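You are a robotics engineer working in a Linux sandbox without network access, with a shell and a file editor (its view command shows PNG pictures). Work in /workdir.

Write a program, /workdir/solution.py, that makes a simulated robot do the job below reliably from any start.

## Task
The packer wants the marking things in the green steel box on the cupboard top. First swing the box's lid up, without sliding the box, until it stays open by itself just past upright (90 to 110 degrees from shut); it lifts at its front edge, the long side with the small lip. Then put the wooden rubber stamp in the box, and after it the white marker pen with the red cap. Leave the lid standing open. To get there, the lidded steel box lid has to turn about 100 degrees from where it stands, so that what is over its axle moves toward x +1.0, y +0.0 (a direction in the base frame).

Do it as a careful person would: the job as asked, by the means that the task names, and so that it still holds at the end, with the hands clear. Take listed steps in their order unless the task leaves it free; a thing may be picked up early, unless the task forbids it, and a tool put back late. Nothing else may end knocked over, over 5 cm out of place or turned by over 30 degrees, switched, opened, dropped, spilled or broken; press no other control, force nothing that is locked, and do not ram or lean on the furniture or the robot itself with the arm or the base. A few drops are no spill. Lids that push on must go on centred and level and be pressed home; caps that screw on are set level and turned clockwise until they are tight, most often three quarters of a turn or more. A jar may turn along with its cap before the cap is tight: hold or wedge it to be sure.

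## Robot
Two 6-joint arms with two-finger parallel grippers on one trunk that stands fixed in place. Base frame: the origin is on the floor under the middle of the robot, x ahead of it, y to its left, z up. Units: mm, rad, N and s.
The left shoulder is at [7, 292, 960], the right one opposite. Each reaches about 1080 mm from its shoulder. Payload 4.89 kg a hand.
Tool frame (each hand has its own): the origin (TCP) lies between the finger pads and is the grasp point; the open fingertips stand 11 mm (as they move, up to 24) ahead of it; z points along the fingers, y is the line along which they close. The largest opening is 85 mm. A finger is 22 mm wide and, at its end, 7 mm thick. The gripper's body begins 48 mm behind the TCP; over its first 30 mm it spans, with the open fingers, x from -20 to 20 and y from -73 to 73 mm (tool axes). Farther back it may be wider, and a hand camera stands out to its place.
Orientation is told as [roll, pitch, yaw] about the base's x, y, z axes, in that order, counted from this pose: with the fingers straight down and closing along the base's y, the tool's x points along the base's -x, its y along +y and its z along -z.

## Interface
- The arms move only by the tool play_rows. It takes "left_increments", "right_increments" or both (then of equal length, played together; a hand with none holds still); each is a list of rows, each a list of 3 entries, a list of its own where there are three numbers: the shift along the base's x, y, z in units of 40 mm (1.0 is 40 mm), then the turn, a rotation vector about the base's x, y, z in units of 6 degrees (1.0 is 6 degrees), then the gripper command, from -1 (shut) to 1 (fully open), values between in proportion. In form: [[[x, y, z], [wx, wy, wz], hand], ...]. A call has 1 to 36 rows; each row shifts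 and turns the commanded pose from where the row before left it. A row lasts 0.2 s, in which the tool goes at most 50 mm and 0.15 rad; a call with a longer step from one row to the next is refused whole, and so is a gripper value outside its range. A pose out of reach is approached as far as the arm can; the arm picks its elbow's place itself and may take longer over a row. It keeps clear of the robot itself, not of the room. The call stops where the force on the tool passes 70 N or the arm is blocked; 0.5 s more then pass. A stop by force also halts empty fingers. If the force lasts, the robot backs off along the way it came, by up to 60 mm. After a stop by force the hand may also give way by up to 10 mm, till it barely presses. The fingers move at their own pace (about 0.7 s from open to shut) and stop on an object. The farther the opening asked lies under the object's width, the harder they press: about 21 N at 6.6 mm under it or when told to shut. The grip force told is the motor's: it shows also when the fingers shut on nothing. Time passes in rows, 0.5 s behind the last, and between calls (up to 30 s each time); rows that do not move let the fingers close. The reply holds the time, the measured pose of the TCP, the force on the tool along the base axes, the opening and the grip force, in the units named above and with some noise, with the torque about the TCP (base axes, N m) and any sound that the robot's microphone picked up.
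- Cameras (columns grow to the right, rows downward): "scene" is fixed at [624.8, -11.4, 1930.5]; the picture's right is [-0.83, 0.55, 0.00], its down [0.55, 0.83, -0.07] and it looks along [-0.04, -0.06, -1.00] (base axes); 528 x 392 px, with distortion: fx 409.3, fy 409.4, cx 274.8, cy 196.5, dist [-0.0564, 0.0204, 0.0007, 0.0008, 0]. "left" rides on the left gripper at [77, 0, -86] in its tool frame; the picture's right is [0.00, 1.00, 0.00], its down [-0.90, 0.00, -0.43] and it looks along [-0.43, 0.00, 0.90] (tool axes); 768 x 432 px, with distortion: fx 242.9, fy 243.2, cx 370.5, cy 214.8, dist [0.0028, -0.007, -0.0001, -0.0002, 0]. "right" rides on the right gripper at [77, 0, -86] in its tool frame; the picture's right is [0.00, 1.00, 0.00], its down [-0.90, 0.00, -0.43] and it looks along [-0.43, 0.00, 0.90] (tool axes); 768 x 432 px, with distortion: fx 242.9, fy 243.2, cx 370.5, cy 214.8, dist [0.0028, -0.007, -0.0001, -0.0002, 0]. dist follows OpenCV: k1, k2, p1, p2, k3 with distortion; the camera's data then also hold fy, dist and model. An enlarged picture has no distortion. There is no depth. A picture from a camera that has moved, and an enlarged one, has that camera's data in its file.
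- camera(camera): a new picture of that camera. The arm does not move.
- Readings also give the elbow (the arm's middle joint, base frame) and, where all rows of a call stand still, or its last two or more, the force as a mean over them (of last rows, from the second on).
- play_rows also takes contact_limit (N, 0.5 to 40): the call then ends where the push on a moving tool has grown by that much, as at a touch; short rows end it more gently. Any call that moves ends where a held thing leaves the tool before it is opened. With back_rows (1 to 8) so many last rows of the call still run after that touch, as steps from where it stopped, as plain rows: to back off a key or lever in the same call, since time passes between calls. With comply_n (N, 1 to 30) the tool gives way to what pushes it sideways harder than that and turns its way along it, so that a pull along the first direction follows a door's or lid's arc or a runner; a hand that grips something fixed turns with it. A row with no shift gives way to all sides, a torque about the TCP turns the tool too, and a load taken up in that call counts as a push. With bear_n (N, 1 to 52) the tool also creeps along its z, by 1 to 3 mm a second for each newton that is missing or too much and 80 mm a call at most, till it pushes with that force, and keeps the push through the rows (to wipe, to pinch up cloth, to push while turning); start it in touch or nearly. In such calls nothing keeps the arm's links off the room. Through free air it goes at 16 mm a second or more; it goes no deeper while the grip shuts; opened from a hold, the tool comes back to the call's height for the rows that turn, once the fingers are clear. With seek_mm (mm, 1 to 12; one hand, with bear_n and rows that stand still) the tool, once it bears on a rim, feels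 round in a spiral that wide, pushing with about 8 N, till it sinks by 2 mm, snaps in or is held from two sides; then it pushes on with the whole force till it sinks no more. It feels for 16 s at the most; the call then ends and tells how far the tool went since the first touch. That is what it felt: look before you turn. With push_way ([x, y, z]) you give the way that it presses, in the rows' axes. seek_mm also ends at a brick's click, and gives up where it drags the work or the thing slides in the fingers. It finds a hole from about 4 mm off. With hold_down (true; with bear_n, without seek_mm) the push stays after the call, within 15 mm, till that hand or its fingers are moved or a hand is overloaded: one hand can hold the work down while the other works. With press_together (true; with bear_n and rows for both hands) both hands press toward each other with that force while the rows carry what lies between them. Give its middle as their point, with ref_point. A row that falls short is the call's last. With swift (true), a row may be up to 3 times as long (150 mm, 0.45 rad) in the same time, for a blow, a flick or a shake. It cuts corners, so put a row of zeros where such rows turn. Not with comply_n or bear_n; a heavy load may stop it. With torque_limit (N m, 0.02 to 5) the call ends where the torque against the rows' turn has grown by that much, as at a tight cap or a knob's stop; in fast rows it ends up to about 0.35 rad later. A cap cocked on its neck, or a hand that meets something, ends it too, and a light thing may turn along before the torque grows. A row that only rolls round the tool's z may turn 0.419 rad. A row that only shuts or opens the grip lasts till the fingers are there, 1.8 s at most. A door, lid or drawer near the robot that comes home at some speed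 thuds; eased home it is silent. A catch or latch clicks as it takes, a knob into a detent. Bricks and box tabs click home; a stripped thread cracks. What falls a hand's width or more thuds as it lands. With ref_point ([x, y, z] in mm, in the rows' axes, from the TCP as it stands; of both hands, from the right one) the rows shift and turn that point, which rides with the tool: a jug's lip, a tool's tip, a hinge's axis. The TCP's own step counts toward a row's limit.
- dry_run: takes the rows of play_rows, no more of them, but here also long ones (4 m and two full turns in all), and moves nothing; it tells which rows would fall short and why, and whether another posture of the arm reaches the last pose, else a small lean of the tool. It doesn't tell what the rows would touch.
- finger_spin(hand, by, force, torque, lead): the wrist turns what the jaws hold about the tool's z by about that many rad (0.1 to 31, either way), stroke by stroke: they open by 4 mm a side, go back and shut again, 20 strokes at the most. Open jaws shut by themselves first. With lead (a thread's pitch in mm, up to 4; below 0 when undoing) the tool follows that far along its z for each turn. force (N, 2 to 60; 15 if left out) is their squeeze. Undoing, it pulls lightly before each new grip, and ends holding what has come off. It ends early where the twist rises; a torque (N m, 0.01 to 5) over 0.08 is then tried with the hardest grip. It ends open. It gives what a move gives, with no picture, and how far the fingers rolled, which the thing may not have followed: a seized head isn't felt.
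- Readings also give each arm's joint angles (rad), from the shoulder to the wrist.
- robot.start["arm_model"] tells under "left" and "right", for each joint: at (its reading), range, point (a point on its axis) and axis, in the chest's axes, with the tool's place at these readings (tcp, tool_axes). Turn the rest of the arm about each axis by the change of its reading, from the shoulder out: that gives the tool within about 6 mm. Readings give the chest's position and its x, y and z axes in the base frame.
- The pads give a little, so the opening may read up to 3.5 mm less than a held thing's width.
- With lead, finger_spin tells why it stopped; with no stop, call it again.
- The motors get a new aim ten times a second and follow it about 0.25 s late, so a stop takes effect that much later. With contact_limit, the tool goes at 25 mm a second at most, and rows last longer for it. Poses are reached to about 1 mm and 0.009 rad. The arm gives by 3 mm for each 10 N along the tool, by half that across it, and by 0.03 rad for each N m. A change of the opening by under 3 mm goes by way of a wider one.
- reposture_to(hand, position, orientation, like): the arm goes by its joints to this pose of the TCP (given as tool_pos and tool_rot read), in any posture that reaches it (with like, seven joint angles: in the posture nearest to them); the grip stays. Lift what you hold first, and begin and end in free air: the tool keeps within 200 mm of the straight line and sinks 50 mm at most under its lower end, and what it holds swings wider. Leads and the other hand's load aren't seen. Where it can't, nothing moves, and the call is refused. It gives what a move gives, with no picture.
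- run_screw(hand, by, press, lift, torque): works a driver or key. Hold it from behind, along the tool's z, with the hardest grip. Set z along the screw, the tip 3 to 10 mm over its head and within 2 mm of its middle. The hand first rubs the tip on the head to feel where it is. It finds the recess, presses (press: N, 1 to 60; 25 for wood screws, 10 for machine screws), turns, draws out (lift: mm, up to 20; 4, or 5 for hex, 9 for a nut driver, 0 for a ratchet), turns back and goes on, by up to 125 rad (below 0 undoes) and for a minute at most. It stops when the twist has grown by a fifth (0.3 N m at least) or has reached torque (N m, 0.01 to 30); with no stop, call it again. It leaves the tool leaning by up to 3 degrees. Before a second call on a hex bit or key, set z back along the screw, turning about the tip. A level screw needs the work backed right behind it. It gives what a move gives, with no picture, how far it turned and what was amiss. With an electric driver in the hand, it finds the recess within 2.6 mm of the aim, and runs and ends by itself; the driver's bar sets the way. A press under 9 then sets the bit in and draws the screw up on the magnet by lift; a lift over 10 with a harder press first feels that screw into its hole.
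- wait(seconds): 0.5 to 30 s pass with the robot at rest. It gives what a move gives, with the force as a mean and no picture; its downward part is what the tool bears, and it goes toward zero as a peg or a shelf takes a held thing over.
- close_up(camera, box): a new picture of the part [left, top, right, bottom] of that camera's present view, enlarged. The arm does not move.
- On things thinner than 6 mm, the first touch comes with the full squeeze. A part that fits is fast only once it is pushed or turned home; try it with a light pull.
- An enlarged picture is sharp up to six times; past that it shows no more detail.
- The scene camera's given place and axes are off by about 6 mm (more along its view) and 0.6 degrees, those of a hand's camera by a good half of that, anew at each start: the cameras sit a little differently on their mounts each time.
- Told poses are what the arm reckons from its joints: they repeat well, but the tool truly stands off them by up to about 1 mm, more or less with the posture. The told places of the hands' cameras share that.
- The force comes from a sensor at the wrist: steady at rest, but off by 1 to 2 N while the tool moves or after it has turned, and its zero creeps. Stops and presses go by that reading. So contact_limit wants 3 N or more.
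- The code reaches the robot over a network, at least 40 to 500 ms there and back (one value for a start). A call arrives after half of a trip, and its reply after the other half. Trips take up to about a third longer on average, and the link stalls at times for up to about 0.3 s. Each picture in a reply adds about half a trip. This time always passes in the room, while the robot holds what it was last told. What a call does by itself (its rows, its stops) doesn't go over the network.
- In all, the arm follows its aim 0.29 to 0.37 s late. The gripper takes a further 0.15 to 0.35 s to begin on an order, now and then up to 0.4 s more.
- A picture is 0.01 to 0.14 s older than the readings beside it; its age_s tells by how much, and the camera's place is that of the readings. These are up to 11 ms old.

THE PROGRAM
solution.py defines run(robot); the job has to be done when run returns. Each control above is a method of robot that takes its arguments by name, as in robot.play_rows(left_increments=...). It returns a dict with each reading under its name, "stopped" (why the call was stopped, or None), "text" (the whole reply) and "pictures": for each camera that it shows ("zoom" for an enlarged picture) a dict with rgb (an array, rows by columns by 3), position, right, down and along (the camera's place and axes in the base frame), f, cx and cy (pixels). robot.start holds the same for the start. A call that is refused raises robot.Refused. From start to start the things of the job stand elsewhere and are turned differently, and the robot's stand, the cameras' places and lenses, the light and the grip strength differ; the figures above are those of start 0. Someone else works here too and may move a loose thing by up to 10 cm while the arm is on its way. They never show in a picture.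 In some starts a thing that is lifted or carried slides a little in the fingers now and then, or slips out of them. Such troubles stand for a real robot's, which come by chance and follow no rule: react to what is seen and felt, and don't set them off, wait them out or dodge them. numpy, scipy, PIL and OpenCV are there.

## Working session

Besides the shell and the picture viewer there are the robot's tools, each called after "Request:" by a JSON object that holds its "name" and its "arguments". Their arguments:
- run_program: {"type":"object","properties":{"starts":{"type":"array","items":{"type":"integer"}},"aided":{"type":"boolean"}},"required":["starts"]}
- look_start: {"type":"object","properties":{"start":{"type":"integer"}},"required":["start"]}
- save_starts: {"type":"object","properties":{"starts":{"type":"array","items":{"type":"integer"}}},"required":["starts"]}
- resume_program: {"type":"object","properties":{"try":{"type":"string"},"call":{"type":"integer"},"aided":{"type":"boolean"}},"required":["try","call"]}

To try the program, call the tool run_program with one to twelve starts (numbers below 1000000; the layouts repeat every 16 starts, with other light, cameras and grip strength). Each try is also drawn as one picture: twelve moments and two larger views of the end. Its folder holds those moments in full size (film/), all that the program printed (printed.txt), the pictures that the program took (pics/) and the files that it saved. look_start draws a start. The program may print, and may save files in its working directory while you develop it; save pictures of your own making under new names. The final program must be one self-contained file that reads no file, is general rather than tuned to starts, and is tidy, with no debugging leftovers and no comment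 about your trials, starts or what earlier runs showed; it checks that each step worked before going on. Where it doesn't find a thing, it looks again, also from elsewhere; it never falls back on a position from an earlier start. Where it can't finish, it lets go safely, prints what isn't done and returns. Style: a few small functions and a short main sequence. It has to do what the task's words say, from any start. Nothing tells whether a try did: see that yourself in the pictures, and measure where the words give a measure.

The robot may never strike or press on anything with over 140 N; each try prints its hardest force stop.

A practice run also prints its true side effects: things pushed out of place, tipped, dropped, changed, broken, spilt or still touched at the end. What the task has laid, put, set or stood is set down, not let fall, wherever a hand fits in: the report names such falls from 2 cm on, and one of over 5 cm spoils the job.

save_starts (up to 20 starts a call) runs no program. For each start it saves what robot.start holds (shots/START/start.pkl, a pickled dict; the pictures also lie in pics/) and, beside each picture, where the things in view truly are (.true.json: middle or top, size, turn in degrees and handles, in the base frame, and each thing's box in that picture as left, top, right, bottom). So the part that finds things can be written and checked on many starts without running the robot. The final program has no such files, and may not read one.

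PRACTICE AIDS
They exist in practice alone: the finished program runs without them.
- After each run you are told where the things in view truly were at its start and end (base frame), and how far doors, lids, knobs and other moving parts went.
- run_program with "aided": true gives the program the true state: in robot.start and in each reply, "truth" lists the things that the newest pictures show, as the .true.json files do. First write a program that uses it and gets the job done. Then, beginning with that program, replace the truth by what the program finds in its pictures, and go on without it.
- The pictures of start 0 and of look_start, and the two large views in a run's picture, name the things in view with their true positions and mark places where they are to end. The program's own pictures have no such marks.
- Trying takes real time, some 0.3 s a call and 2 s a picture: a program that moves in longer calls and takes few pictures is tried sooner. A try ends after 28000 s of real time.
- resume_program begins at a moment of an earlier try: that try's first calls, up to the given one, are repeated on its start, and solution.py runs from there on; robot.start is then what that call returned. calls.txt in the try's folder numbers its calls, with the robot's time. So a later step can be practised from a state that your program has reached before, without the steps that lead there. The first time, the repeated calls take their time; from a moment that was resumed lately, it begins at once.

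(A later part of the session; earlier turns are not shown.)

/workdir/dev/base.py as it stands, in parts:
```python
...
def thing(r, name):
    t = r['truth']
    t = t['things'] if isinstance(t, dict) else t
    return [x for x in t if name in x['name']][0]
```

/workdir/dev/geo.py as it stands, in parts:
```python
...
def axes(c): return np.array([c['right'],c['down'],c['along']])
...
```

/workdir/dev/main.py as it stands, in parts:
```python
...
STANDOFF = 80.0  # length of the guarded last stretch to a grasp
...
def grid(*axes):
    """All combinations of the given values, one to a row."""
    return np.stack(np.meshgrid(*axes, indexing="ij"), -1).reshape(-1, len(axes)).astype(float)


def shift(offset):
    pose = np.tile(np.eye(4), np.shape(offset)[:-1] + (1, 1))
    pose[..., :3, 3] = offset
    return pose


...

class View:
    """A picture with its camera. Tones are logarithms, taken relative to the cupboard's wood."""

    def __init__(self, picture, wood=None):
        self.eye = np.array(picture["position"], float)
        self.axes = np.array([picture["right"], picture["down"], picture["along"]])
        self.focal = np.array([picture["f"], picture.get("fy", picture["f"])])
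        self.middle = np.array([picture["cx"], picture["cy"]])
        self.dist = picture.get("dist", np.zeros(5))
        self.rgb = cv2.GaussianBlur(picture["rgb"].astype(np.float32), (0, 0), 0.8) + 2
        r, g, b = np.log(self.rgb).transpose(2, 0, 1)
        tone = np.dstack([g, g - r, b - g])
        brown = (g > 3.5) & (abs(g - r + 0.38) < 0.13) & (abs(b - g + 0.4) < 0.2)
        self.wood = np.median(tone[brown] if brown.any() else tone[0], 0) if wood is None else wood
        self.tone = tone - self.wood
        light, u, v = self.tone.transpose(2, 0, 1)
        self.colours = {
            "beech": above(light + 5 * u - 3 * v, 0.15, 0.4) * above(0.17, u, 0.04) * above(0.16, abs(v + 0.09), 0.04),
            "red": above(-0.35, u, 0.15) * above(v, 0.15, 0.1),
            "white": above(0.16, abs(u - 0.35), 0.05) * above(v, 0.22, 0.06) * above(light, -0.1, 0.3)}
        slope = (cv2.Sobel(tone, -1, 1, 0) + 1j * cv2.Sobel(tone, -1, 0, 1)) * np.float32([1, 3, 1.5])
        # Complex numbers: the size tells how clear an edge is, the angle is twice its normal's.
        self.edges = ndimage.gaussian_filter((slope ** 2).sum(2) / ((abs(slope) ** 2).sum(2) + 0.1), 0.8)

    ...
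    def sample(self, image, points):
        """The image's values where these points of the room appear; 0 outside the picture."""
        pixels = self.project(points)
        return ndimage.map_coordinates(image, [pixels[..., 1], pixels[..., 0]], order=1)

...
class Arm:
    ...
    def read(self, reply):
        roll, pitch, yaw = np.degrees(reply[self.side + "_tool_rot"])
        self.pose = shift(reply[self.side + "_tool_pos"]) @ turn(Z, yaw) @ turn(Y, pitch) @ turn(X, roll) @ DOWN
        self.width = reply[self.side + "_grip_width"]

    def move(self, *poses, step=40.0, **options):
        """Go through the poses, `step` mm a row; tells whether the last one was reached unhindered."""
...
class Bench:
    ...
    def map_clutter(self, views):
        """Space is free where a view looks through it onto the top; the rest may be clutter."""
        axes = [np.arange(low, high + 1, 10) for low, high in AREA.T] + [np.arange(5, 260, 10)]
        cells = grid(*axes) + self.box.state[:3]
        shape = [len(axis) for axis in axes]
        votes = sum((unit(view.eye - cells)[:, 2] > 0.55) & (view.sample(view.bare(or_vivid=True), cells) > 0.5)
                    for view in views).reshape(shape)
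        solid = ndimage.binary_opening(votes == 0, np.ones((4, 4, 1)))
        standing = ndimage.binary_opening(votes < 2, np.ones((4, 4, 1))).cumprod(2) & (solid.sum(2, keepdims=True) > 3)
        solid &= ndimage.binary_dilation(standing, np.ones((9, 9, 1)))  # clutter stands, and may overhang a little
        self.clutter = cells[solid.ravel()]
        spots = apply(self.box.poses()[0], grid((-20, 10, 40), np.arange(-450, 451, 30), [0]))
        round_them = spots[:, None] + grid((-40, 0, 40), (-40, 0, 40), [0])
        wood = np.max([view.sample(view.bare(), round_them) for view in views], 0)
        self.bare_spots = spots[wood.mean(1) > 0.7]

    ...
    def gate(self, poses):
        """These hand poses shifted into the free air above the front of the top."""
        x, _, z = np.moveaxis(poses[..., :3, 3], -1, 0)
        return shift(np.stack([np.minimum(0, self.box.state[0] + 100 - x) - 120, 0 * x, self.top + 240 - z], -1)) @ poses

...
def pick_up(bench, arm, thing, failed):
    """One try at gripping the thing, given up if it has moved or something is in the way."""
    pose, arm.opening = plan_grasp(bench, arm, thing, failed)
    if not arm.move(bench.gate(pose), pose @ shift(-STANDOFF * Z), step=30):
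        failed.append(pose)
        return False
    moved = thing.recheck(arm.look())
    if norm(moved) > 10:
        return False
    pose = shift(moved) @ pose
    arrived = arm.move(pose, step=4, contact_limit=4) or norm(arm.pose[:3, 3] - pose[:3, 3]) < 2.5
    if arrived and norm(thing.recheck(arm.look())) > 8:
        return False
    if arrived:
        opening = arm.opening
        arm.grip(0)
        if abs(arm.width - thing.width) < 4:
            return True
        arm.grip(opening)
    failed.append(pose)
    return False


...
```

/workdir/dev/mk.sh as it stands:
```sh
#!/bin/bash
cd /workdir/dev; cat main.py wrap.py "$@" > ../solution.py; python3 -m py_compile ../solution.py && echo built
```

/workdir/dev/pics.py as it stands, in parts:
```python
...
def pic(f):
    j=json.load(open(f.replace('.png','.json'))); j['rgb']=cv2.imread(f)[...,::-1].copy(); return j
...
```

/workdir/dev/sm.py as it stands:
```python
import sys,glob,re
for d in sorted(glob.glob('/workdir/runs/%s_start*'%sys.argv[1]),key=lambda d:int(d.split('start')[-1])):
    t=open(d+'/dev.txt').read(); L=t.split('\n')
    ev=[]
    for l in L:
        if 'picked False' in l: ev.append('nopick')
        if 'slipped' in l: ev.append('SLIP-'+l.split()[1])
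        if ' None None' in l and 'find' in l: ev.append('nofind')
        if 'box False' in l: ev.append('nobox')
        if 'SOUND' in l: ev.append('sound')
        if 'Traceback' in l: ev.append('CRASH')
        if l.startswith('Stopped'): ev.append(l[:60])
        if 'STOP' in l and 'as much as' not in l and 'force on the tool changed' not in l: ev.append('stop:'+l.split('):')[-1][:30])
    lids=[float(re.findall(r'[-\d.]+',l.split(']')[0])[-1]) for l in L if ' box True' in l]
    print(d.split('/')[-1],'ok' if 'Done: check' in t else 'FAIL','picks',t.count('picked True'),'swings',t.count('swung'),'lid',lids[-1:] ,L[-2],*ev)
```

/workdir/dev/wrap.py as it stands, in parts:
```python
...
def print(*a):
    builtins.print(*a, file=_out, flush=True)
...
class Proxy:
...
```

View /workdir/dev/m0.png

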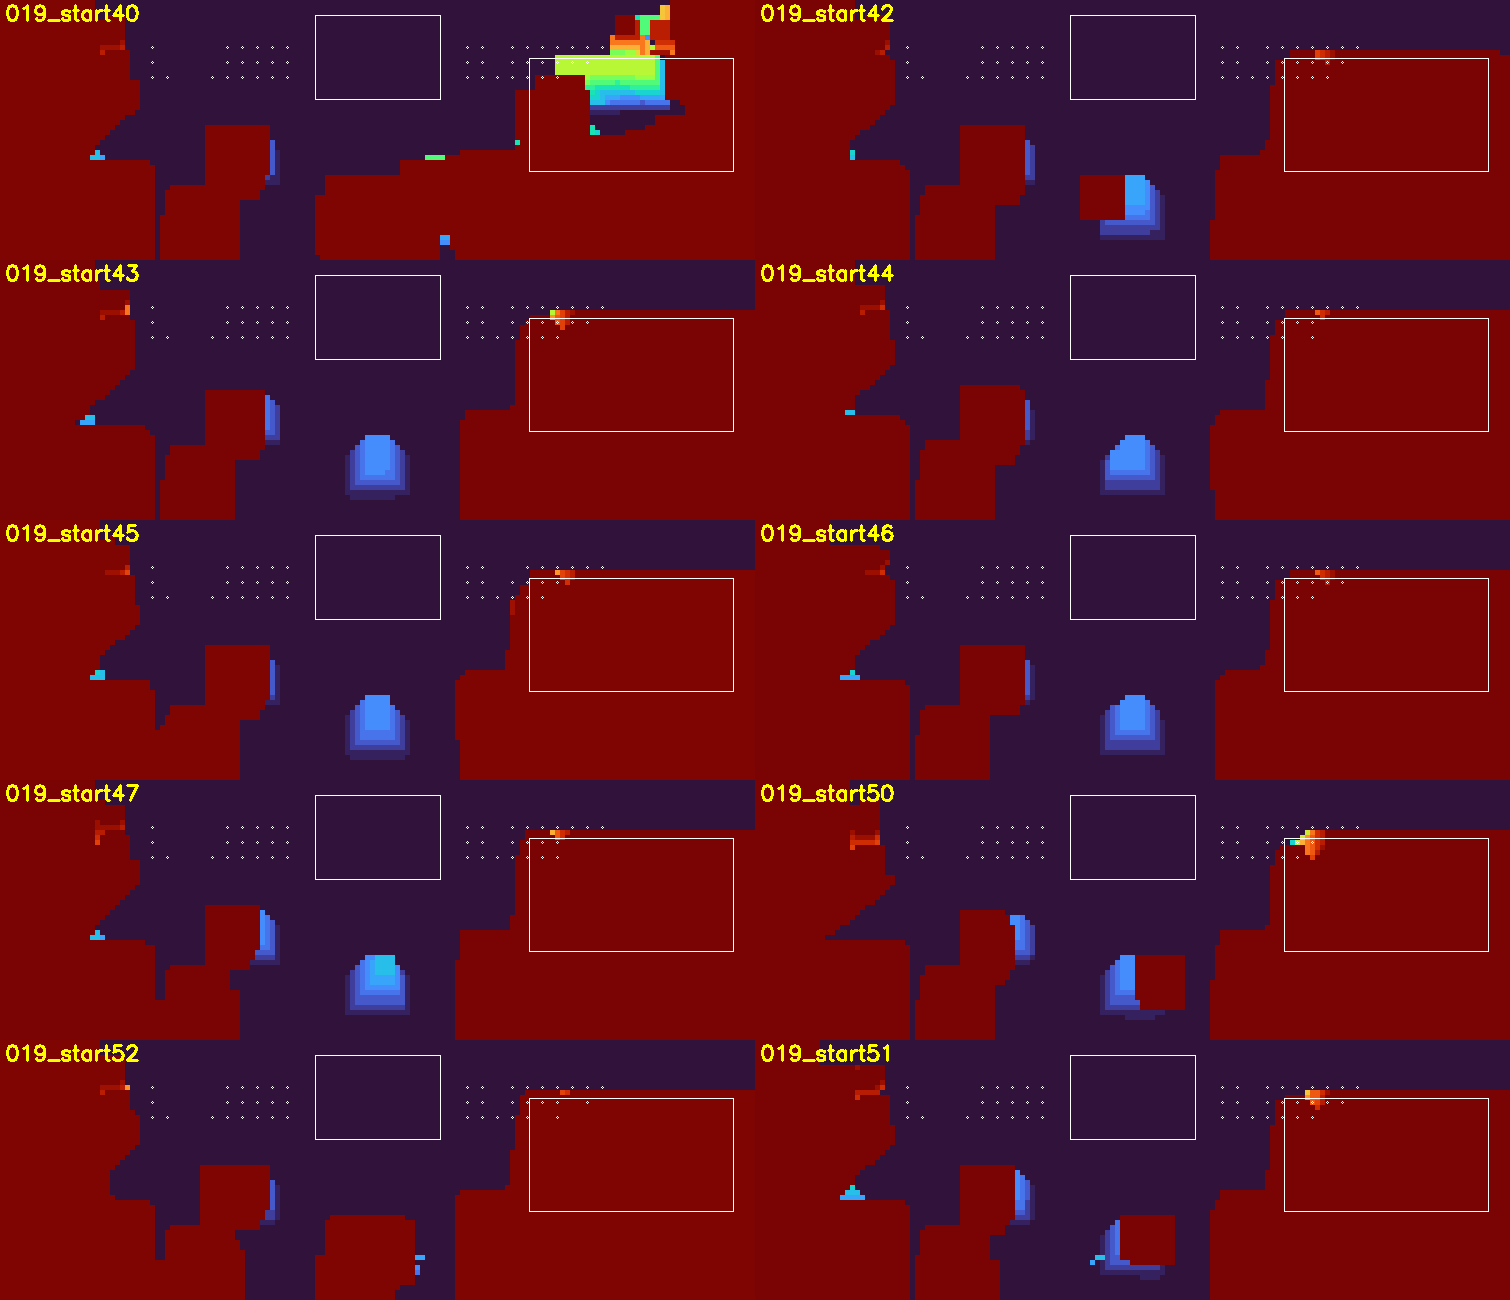

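```bash
cd /workdir/dev && python3 - <<'EOF'
s=open('main.py').read()
def rep(a,b):
    global s
    assert s.count(a)==1,(s.count(a),a)
    s=s.replace(a,b)
rep("        standing = ndimage.binary_opening(votes < 2, np.ones((4, 4, 1))).cumprod(2) & (solid.sum(2, keepdims=True) > 3)\n",
    "        standing = ndimage.binary_opening(votes <= (axes[2] < 90), np.ones((4, 4, 1))).cumprod(2)  # shade misleads low down\n")
rep('''        brown = (g > 3.5) & (abs(g - r + 0.38) < 0.13) & (abs(b - g + 0.4) < 0.2)
        self.wood = np.median(tone[brown] if brown.any() else tone[0], 0) if wood is None else wood
''','''        self.wood = wood_tone(tone) if wood is None else wood
''')
rep('''class View:''','''def wood_tone(tone):
    """The tone of the cupboard's wood: the reddest of the common browns, which cardboard is not."""
    browns = tone[(abs(tone - [4.5, -0.45, -0.45]) < [1, 0.25, 0.25]).all(-1)]
    if not len(browns):
        return np.median(tone, (0, 1))
    return np.median(browns[abs(browns[:, 1] - np.percentile(browns[:, 1], 25)) < 0.07], 0)


class View:''')
open('main.py','w').write(s)
EOF
export OMP_NUM_THREADS=1 OPENBLAS_NUM_THREADS=1; python3 - <<'EOF'
import main, main_v0, glob, numpy as np
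from pics import *
# wood reference: old rule, new rule, and tones sampled on known bare wood
rows=[]
for d in sorted(glob.glob('/workdir/runs/01[69]_start*')):
    l=[x for x in open(d+'/dev.txt') if ' box True' in x][0]; st=np.array(l.split('[')[1].split(']')[0].split(),float)
    for side,sg in (('left',1),('right',-1)):
        f=[x for x in sorted(glob.glob(d+'/pics/*_%s.png'%side)) if '/000' not in x][0]
        p=pic(f); v=main.View(p); o=main_v0.View(p)
        P=st[:3]+main.grid(np.arange(-80,40,5),sg*np.arange(150,290,5),[0])
        t=np.median([v.sample(v.tone[...,i]+v.wood[i],P) for i in range(3)],1)
        rows.append(np.r_[o.wood-t,v.wood-t,t])
rows=np.array(rows); np.set_printoptions(precision=3,suppress=True)
print('mean',rows.mean(0)); print('min ',rows.min(0)); print('max ',rows.max(0))
EOF
python3 cm.py 019_start40 019_start42 019_start43 019_start44 019_start45 019_start46 019_start47 019_start50 019_start52 019_start51 >/dev/null; python3 -c "
import cv2; cv2.imwrite('m0.png',cv2.resize(cv2.imread('m0.png'),None,fx=0.66,fy=0.66,interpolation=cv2.INTER_AREA))"
```

```text
mean [-0.     0.015  0.026  0.007  0.006  0.017  4.388 -0.361 -0.436]
min  [-0.07  -0.005  0.002 -0.058 -0.006  0.001  3.87  -0.473 -0.533]
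max  [ 0.102  0.079  0.09   0.104  0.02   0.033  4.736 -0.286 -0.348]
```

View /workdir/dev/m0.png

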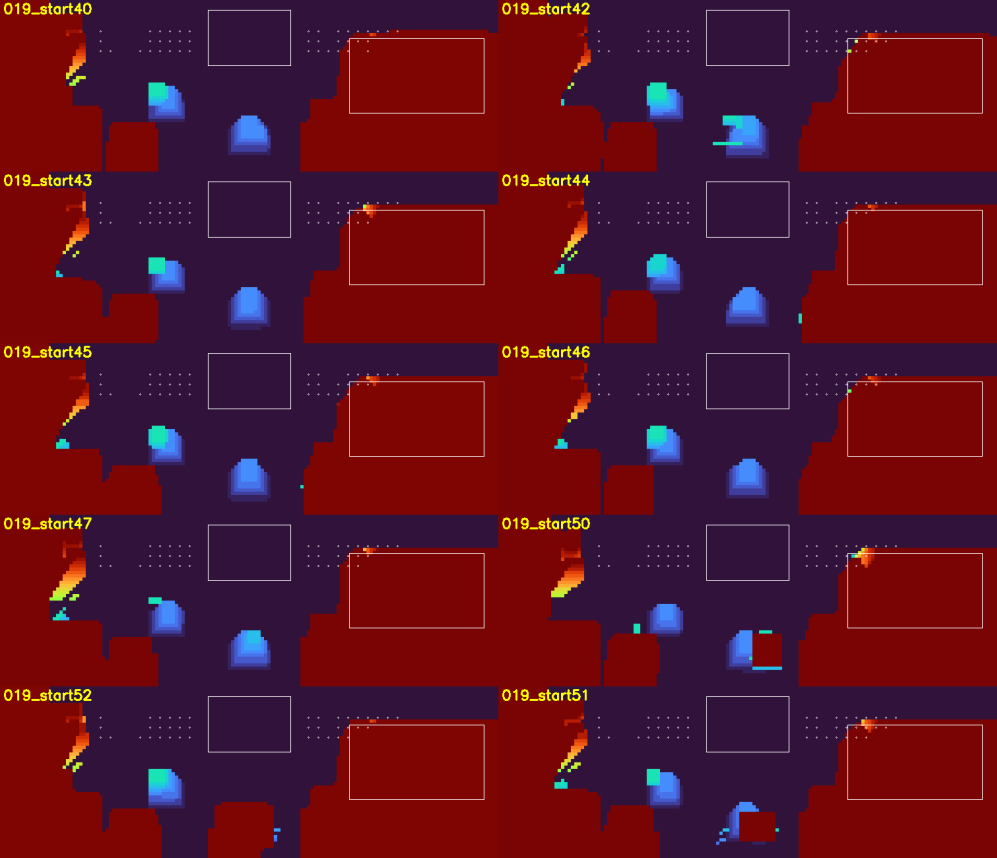

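```bash
cd /workdir/dev && python3 - <<'EOF'
s=open('main.py').read()
def rep(a,b):
    global s
    assert s.count(a)==1,(s.count(a),a)
    s=s.replace(a,b)
rep('''    if not arm.move(bench.gate(pose), pose @ shift(-STANDOFF * Z), step=30):
''','''    if not (arm.move(bench.gate(pose)) and arm.move(pose @ shift(-STANDOFF * Z), step=5, contact_limit=6)):
''')
open('main.py','w').write(s)
EOF
cat > slip.py <<'EOF'

# ---- stress test: lets the held thing go at a random point of the carry
_left = {}
_rng = []
def prelude(px):
    _rng.append(np.random.default_rng(int(px.start['pictures']['scene']['rgb'].sum())))
    _left.update({'rubber stamp': 2, 'marker pen': 2})
_route = plan_route
_armed = []
def plan_route(bench, arm, thing, *a):
    r = _route(bench, arm, thing, *a)
    if _left[thing.name] > 0:
        _left[thing.name] -= 1; _armed.append(thing)
    return r
_get = Proxy.__getattr__
def _slipping(s, name):
    f = _get(s, name)
    if name != 'play_rows' or not _armed: return f
    def g(**k):
        th = _armed.pop(); (key, rows), = k.items()
        w = np.cumsum([np.linalg.norm(r[0]) + 0.1 for r in rows]); n = int(np.searchsorted(w, _rng[0].uniform(0.1, 1.0) * w[-1]))
        n = min(n, 30); g_open = (th.width + 16) / 42.5 - 1
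        rr = rows[:n] + [[r[0], r[1], g_open] for r in rows[n:n + 2]] + [[[0, 0, 0], [0, 0, 0], g_open]] * 3
        f(**{key: rr}); r = f(**{key: [[[0, 0, 0], [0, 0, 0], -1]]})
        print('#%d INJECT' % s.n, th.name, np.array(r[key.split('_')[0] + '_tool_pos']))
        r['stopped'] = 'injected'; return r
    return g
Proxy.__getattr__ = _slipping
EOF
./mk.sh slip.py
```

```text
built
```

Request:
{"name": "run_program", "arguments": {"starts": [53,54], "aided": true}}

```text
start 53: the program ran to its end; ended at 271 s after 135 calls; force stops 0; side effects: stamp was dropped, not set down; rubber stamp was let fall 7 cm into its place; marker pen was let fall 4 cm into its place; picture: runs/020_start53/film.png
truly, at the start (base frame, mm): lidded steel box lid middle [748.0, 50.0, 926.0], turned to -0.0 degrees (shut 0.0, open 105.0); rubber stamp middle [802.0, -155.0, 889.0], turned 35.0 degrees; marker pen middle [750.0, 290.0, 859.0], turned 180.0 degrees
truly, at the end (base frame, mm): lidded steel box lid middle [880.0, 50.0, 984.0], turned to 105.0 degrees (shut 0.0, open 105.0); rubber stamp middle [750.0, 11.0, 870.0], turned 15.0 degrees; cash box top [750.0, 50.0, 854.0], turned -90.0 degrees; marker pen middle [752.0, 111.0, 864.0], turned -170.0 degrees; order card middle [738.0, -320.0, 851.0], turned -86.0 degrees; measuring jug middle [778.0, -530.0, 922.0], turned -90.0 degrees
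truly, parts that move: lidded steel box lid turns from 0 (shut) to 105 (open) degrees: -0 at the start, -0 to 105 on the way, 105 at the end; kitchen scale tare button slides from 0 (shut) to 2 (open) mm: -0 at the start, -0 to -0 on the way, -0 at the end; right packing cupboard door turns from 0 (shut) to 108 (open) degrees: 0 at the start, 0 to 0 on the way, 0 at the end; left packing cupboard door turns from 0 (shut) to 108 (open) degrees: 0 at the start, 0 to 0 on the way, 0 at the end

start 54: the program ran to its end; ended at 498 s after 232 calls; force stops 0; side effects: marker pen was let fall 3 cm into its place; picture: runs/020_start54/film.png
truly, at the start (base frame, mm): lidded steel box lid middle [798.0, 0.0, 926.0], turned to -0.0 degrees (shut 0.0, open 105.0); rubber stamp middle [936.0, -45.0, 889.0], turned -114.0 degrees; marker pen middle [800.0, 240.0, 859.0], turned -180.0 degrees
truly, at the end (base frame, mm): lidded steel box lid middle [930.0, 0.0, 984.0], turned to 105.0 degrees (shut 0.0, open 105.0); rubber stamp middle [820.0, -59.0, 893.0], turned -117.0 degrees; cash box top [800.0, 0.0, 854.0], turned -90.0 degrees; marker pen middle [805.0, 168.0, 858.0], turned 175.0 degrees
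truly, parts that move: lidded steel box lid turns from 0 (shut) to 105 (open) degrees: -0 at the start, -0 to 105 on the way, 105 at the end; kitchen scale tare button slides from 0 (shut) to 2 (open) mm: -0 at the start, -0 to -0 on the way, -0 at the end; right packing cupboard door turns from 0 (shut) to 108 (open) degrees: 0 at the start, 0 to 0 on the way, 0 at the end; spray bottle trigger turns from 0 (shut) to 20 (open) degrees: -0 at the start, -0 to -0 on the way, -0 at the end; left packing cupboard door turns from 0 (shut) to 108 (open) degrees: 0 at the start, 0 to 0 on the way, 0 at the end
```

```bash
cd /workdir/dev && python3 sm.py 020; cat > ev.sh <<'EOF'
#!/bin/bash
grep -v "recheck\|box True\|ROUTE\|set down\|changed by\|slipped\|clutter" /workdir/runs/$1/dev.txt | sed -n "${2:-/open the lid/},\$p" | sed 's/rubber //; s/ pen//; s/(np.float64(//; s/),)//; s/  */ /g' | cut -c1-165
EOF
chmod +x ev.sh; ./ev.sh 020_start53
```

```text
020_start53 ok picks 3 swings 1 lid [104.7] calls 135 clock 271.0 SLIP-rubber nopick nopick nopick SLIP-marker SLIP-marker
020_start54 FAIL picks 5 swings 1 lid [103.7] calls 232 clock 498.2 nofind SLIP-rubber SLIP-rubber nopick SLIP-marker SLIP-marker nopick nopick nopick nopick nopick nopick nopick Stopped, as the marker pen could not be moved to its place. 
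Done: open the lid
#42 find stamp [0.41, 0.2, 0.23] [ 800.8 -157.3 911.8 213.3 0. 0. ] err [-1.2 -2.3 0.8] true [ 802. -155. 911.] tilt 0 yaw 35.0 
#42 GRASP right [ 800.8 -157.3 920.2] hd -0 lean 0 open 65.3 0.4s
#48 picked True width 31.2 [ 801.2 -156.7 920. ] hd -0 lean 0
#48 PLACE [769.2 -22.7 923. ] hd -0 lean 0 0.8s
#50 INJECT stamp [777.1 -56.2 991.7]
#57 find stamp [0.2, 0.58, 0.48] [747.2 32.9 865.8 105. 90. 90. ] err [ 2.2 0.9 -4.2] true [745. 32. 870.] tilt 89 yaw 15.0 
Done: put the stamp in the box
#62 find marker [0.56, 0.29, 0.54] [689.3 288.6 858.8 178.4 90. 0. ] err [-2.2 -3.1 -0.2] true [750. 290. 859.] tilt 0 yaw 180.0 
#62 GRASP left [744.4 287. 876.9] hd -2 lean 10 open 51.0 0.2s
#67 picked False width 51.3 [744.6 289.6 877.3] hd -2 lean 10
#73 find marker [0.55, 0.3, 0.51] [ 692.2 288.8 858.8 -181.6 90. 0. ] err [ 0.7 -2.8 -0.2] true [750. 290. 859.] tilt 0 yaw 180.0 
#73 GRASP left [747.3 287.3 876.9] hd -2 lean 10 open 51.0 0.2s
#78 picked False width 51.3 [744.2 287.3 877. ] hd -2 lean 10
#84 find marker [0.57, 0.29, 0.52] [690.6 288.6 858.8 178.7 90. 0. ] err [-0.9 -2.7 -0.2] true [750. 290. 859.] tilt 0 yaw 180.0 
#84 GRASP left [745.7 287.3 876.9] hd -1 lean 10 open 51.0 0.2s
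#89 picked False width 51.3 [745.5 289. 877.7] hd -1 lean 10
#95 find marker [0.58, 0.29, 0.53] [690.7 288.9 858.8 178.4 90. 0. ] err [-0.9 -2.7 -0.2] true [750. 290. 859.] tilt 0 yaw 180.0 
#95 GRASP left [745.8 287.4 876.9] hd -2 lean 10 open 51.0 0.2s
#101 picked True width 16.8 [745.3 289.3 876.8] hd -1 lean 10
#101 PLACE [746.5 98. 881.1] hd 44 lean 10 0.9s
#103 INJECT marker [745.7 184.5 949.4]
#110 find marker [0.62, 0.3, 0.54] [ 681.2 231.3 858.8 -171.8 90. 0. ] err [-2.8 -1.4 -1.2] true [742. 241. 860.] tilt 126 yaw -172.0 
#110 GRASP left [741.5 239.9 876.9] hd 8 lean 10 open 39.0 0.2s
#117 picked True width 16.8 [742.6 238.9 877.3] hd 8 lean 10
#117 PLACE [752.7 100.4 881.6] hd 38 lean 10 0.8s
#119 INJECT marker [753. 100.8 941.1]
#126 find marker [0.56, 0.31, 0.45] [ 697. 100.1 858.8 -169.5 90. 0. ] err [ 2.5 -0.3 -5.2] true [752. 111. 864.] tilt 126 yaw -170.0 
Done: put the marker in the box
#130 find stamp [0.14, 0.65, 0.49] [747.5 31.7 865.8 103.4 90. 90. ] err [ 2.5 -0.3 -4.2] true [745. 32. 870.] tilt 89 yaw 15.0 
Done: check the result
END {'stamp': ([750.0, 11.0, 870.0], 89), 'marker': ([752.0, 111.0, 864.0], 126)}
calls 135 clock 271.0
```

```bash
cd /workdir/dev && sed -n '/^#62 GRASP/,/^#78 picked/p' ../runs/020_start53/dev.txt | sed 's/  */ /g' | cut -c1-170; sed -n '/put the stamp/,$p' ../runs/020_start54/dev.txt | grep -v "box True\|ROUTE\|set down" | sed 's/ pen//; s/(np.float64(//; s/),)//; s/  */ /g; s/the force on the tool changed by as much as//' | cut -c1-165 | tail -n +14 | head -42
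```

```text
#62 GRASP left [744.4 287. 876.9] hd -2 lean 10 open (np.float64(51.0),) 0.2s
#65 recheck marker pen [0.57] [689.8 290.1 858.8 177.5 90. 0. ] err [-1.7 -2.4 -0.2] true [750. 290. 859.] tilt 0 yaw 180.0 [0.5 1.5 0. ]
#67 recheck marker pen [0.49] [ 698.4 287.6 858.8 -180.8 90. 0. ] err [ 6.9 -3.2 -0.2] true [750. 290. 859.] tilt 0 yaw 180.0 [ 8.5 -2.5 0. ]
#67 picked False width 51.3 [744.6 289.6 877.3] hd -2 lean 10
#73 find marker pen [0.55, 0.3, 0.51] [ 692.2 288.8 858.8 -181.6 90. 0. ] err [ 0.7 -2.8 -0.2] true [750. 290. 859.] tilt 0 yaw 180.0 
#73 GRASP left [747.3 287.3 876.9] hd -2 lean 10 open (np.float64(51.0),) 0.2s
#76 recheck marker pen [0.55] [689.4 289.8 858.8 177. 90. 0. ] err [-2.1 -3.2 -0.2] true [750. 290. 859.] tilt 0 yaw 180.0 [-2.8 1.1 0. ]
#78 recheck marker pen [0.5] [698.5 287.6 858.8 179.5 90. 0. ] err [ 7. -3. -0.2] true [750. 290. 859.] tilt 0 yaw 180.0 [ 9.1 -2.3 0. ]
#78 picked False width 51.3 [744.2 287.3 877. ] hd -2 lean 10
The marker slipped from the fingers; looking for it.
#139 find marker [0.62, 0.29, 0.56] [743.7 173.8 859.4 178.6 90. 0. ] err [-1.8 -0.6 1.4] true [804. 173. 858.] tilt 36 yaw 180.0 
#139 GRASP left [793.9 177.2 883.7] hd -10 lean 34 open 39.0 0.1s
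#142 recheck marker [0.6] [740.9 173.5 859.4 179.2 90. 0. ] err [-4.6 -0.3 1.4] true [804. 173. 858.] tilt 36 yaw 180.0 [-2.8 -0.3 0. ]
#144 recheck marker [0.42] [742.2 172.3 859.4 179.9 90. 0. ] err [-3.3 -0.8 1.4] true [804. 173. 858.] tilt 36 yaw 180.0 [ 1.2 -1.2 0. ]
#145 picked True width 16.8 [791.1 176.5 883.5] hd -9 lean 34
#145 PLACE [771.8 38.1 887.8] hd -84 lean 34 1.2s
#147 INJECT marker [791. 176.5 943.4]
The marker slipped from the fingers; looking for it.
#154 find marker [0.61, 0.29, 0.51] [745.5 174.1 859.4 173.5 90. 0. ] err [-1.4 -0.5 1.4] true [805. 168. 858.] tilt 36 yaw 175.0 
#154 GRASP left [780.8 174.6 883.7] hd -15 lean 34 open 39.0 0.1s
#157 recheck marker [0.6] [743. 172.3 859.4 174.8 90. 0. ] err [-3.7 -0.9 1.4] true [805. 168. 858.] tilt 36 yaw 175.0 [-2.5 -1.7 0. ]
#159 recheck marker [0.4] [759.2 170.9 859.4 174.6 90. 0. ] err [12.5 -2.6 1.4] true [805. 168. 858.] tilt 36 yaw 175.0 [16.2 -1.5 0. ]
#159 picked False width 38.8 [779.1 172.7 884.1] hd -15 lean 34
#165 find marker [0.6, 0.3, 0.58] [745.1 173.9 859.4 173.3 90. 0. ] err [-1.8 -1. 1.4] true [805. 168. 858.] tilt 36 yaw 175.0 
#165 GRASP left [780.5 174.3 883.7] hd -15 lean 34 open 39.0 0.1s
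#168 recheck marker [0.6] [743.1 172.2 859.4 174.7 90. 0. ] err [-3.7 -1.2 1.4] true [805. 168. 858.] tilt 36 yaw 175.0 [-2.1 -1.6 0. ]
#170 recheck marker [0.39] [759.7 170.4 859.4 174.9 90. 0. ] err [12.9 -2.8 1.4] true [805. 168. 858.] tilt 36 yaw 175.0 [16.6 -1.8 0. ]
#170 picked False width 38.8 [778. 172.3 883.1] hd -15 lean 34
#176 find marker [0.6, 0.3, 0.56] [744.5 174.3 859.4 173.5 90. 0. ] err [-2.4 -0.3 1.4] true [805. 168. 858.] tilt 36 yaw 175.0 
#176 GRASP left [779.9 174.9 883.7] hd -15 lean 34 open 39.0 0.1s
#179 recheck marker [0.6] [743.1 172.1 859.4 174.6 90. 0. ] err [-3.7 -1.5 1.4] true [805. 168. 858.] tilt 36 yaw 175.0 [-1.4 -2.3 0. ]
#181 recheck marker [0.36] [758.6 170.8 859.4 174.9 90. 0. ] err [11.9 -2.5 1.4] true [805. 168. 858.] tilt 36 yaw 175.0 [15.5 -1.3 0. ]
#181 picked False width 39.2 [778.3 173.2 884. ] hd -15 lean 34
#187 find marker [0.61, 0.3, 0.58] [744.7 174. 859.4 173.2 90. 0. ] err [-2.3 -1. 1.4] true [805. 168. 858.] tilt 36 yaw 175.0 
#187 GRASP left [780. 174.3 883.7] hd -15 lean 34 open 39.0 0.1s
#190 recheck marker [0.6] [742.8 172.7 859.4 174.7 90. 0. ] err [-4. -0.7 1.4] true [805. 168. 858.] tilt 36 yaw 175.0 [-1.9 -1.3 0. ]
#192 recheck marker [0.37] [759.8 170.6 859.4 174.9 90. 0. ] err [13.1 -2.6 1.4] true [805. 168. 858.] tilt 36 yaw 175.0 [17.1 -2.1 0. ]
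#192 picked False width 39.5 [778.6 173.7 885.1] hd -15 lean 34
#198 find marker [0.6, 0.3, 0.57] [744.9 173.9 859.4 174.2 90. 0. ] err [-1.9 -0. 1.4] true [805. 168. 858.] tilt 36 yaw 175.0 
#198 GRASP left [780.3 174.9 883.7] hd -14 lean 34 open 39.0 0.1s
#201 recheck marker [0.6] [744.2 171.9 859.4 174.7 90. 0. ] err [-2.6 -1.6 1.4] true [805. 168. 858.] tilt 36 yaw 175.0 [-0.8 -2. 0. ]
#203 recheck marker [0.41] [760.4 170.9 859.4 175. 90. 0. ] err [13.6 -2.2 1.4] true [805. 168. 858.] tilt 36 yaw 175.0 [16.2 -1. 0. ]
#203 picked False width 39.5 [778.4 172.2 882.8] hd -14 lean 34
#209 find marker [0.61, 0.3, 0.58] [744.8 174.7 859.4 173.1 90. 0. ] err [-2.1 -0.3 1.4] true [805. 168. 858.] tilt 36 yaw 175.0 
#209 GRASP left [780.2 175. 883.7] hd -15 lean 34 open 39.0 0.1s
#212 recheck marker [0.6] [742.2 172.6 859.4 174.9 90. 0. ] err [-4.5 -0.6 1.4] true [805. 168. 858.] tilt 36 yaw 175.0 [-2.6 -2.1 0. ]
#214 recheck marker [0.38] [759.8 170.4 859.4 174.7 90. 0. ] err [13.1 -3. 1.4] true [805. 168. 858.] tilt 36 yaw 175.0 [17.6 -2.2 0. ]
#214 picked False width 38.8 [777.7 172.4 883.1] hd -15 lean 34
#220 find marker [0.61, 0.3, 0.57] [744.5 174.1 859.4 173.4 90. 0. ] err [-2.4 -0.6 1.4] true [805. 168. 858.] tilt 36 yaw 175.0 
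#220 GRASP left [779.9 174.6 883.7] hd -15 lean 34 open 39.0 0.1s
#223 recheck marker [0.6] [742.4 172.9 859.4 174.4 90. 0. ] err [-4.4 -0.8 1.4] true [805. 168. 858.] tilt 36 yaw 175.0 [-2.1 -1.2 0. ]
```

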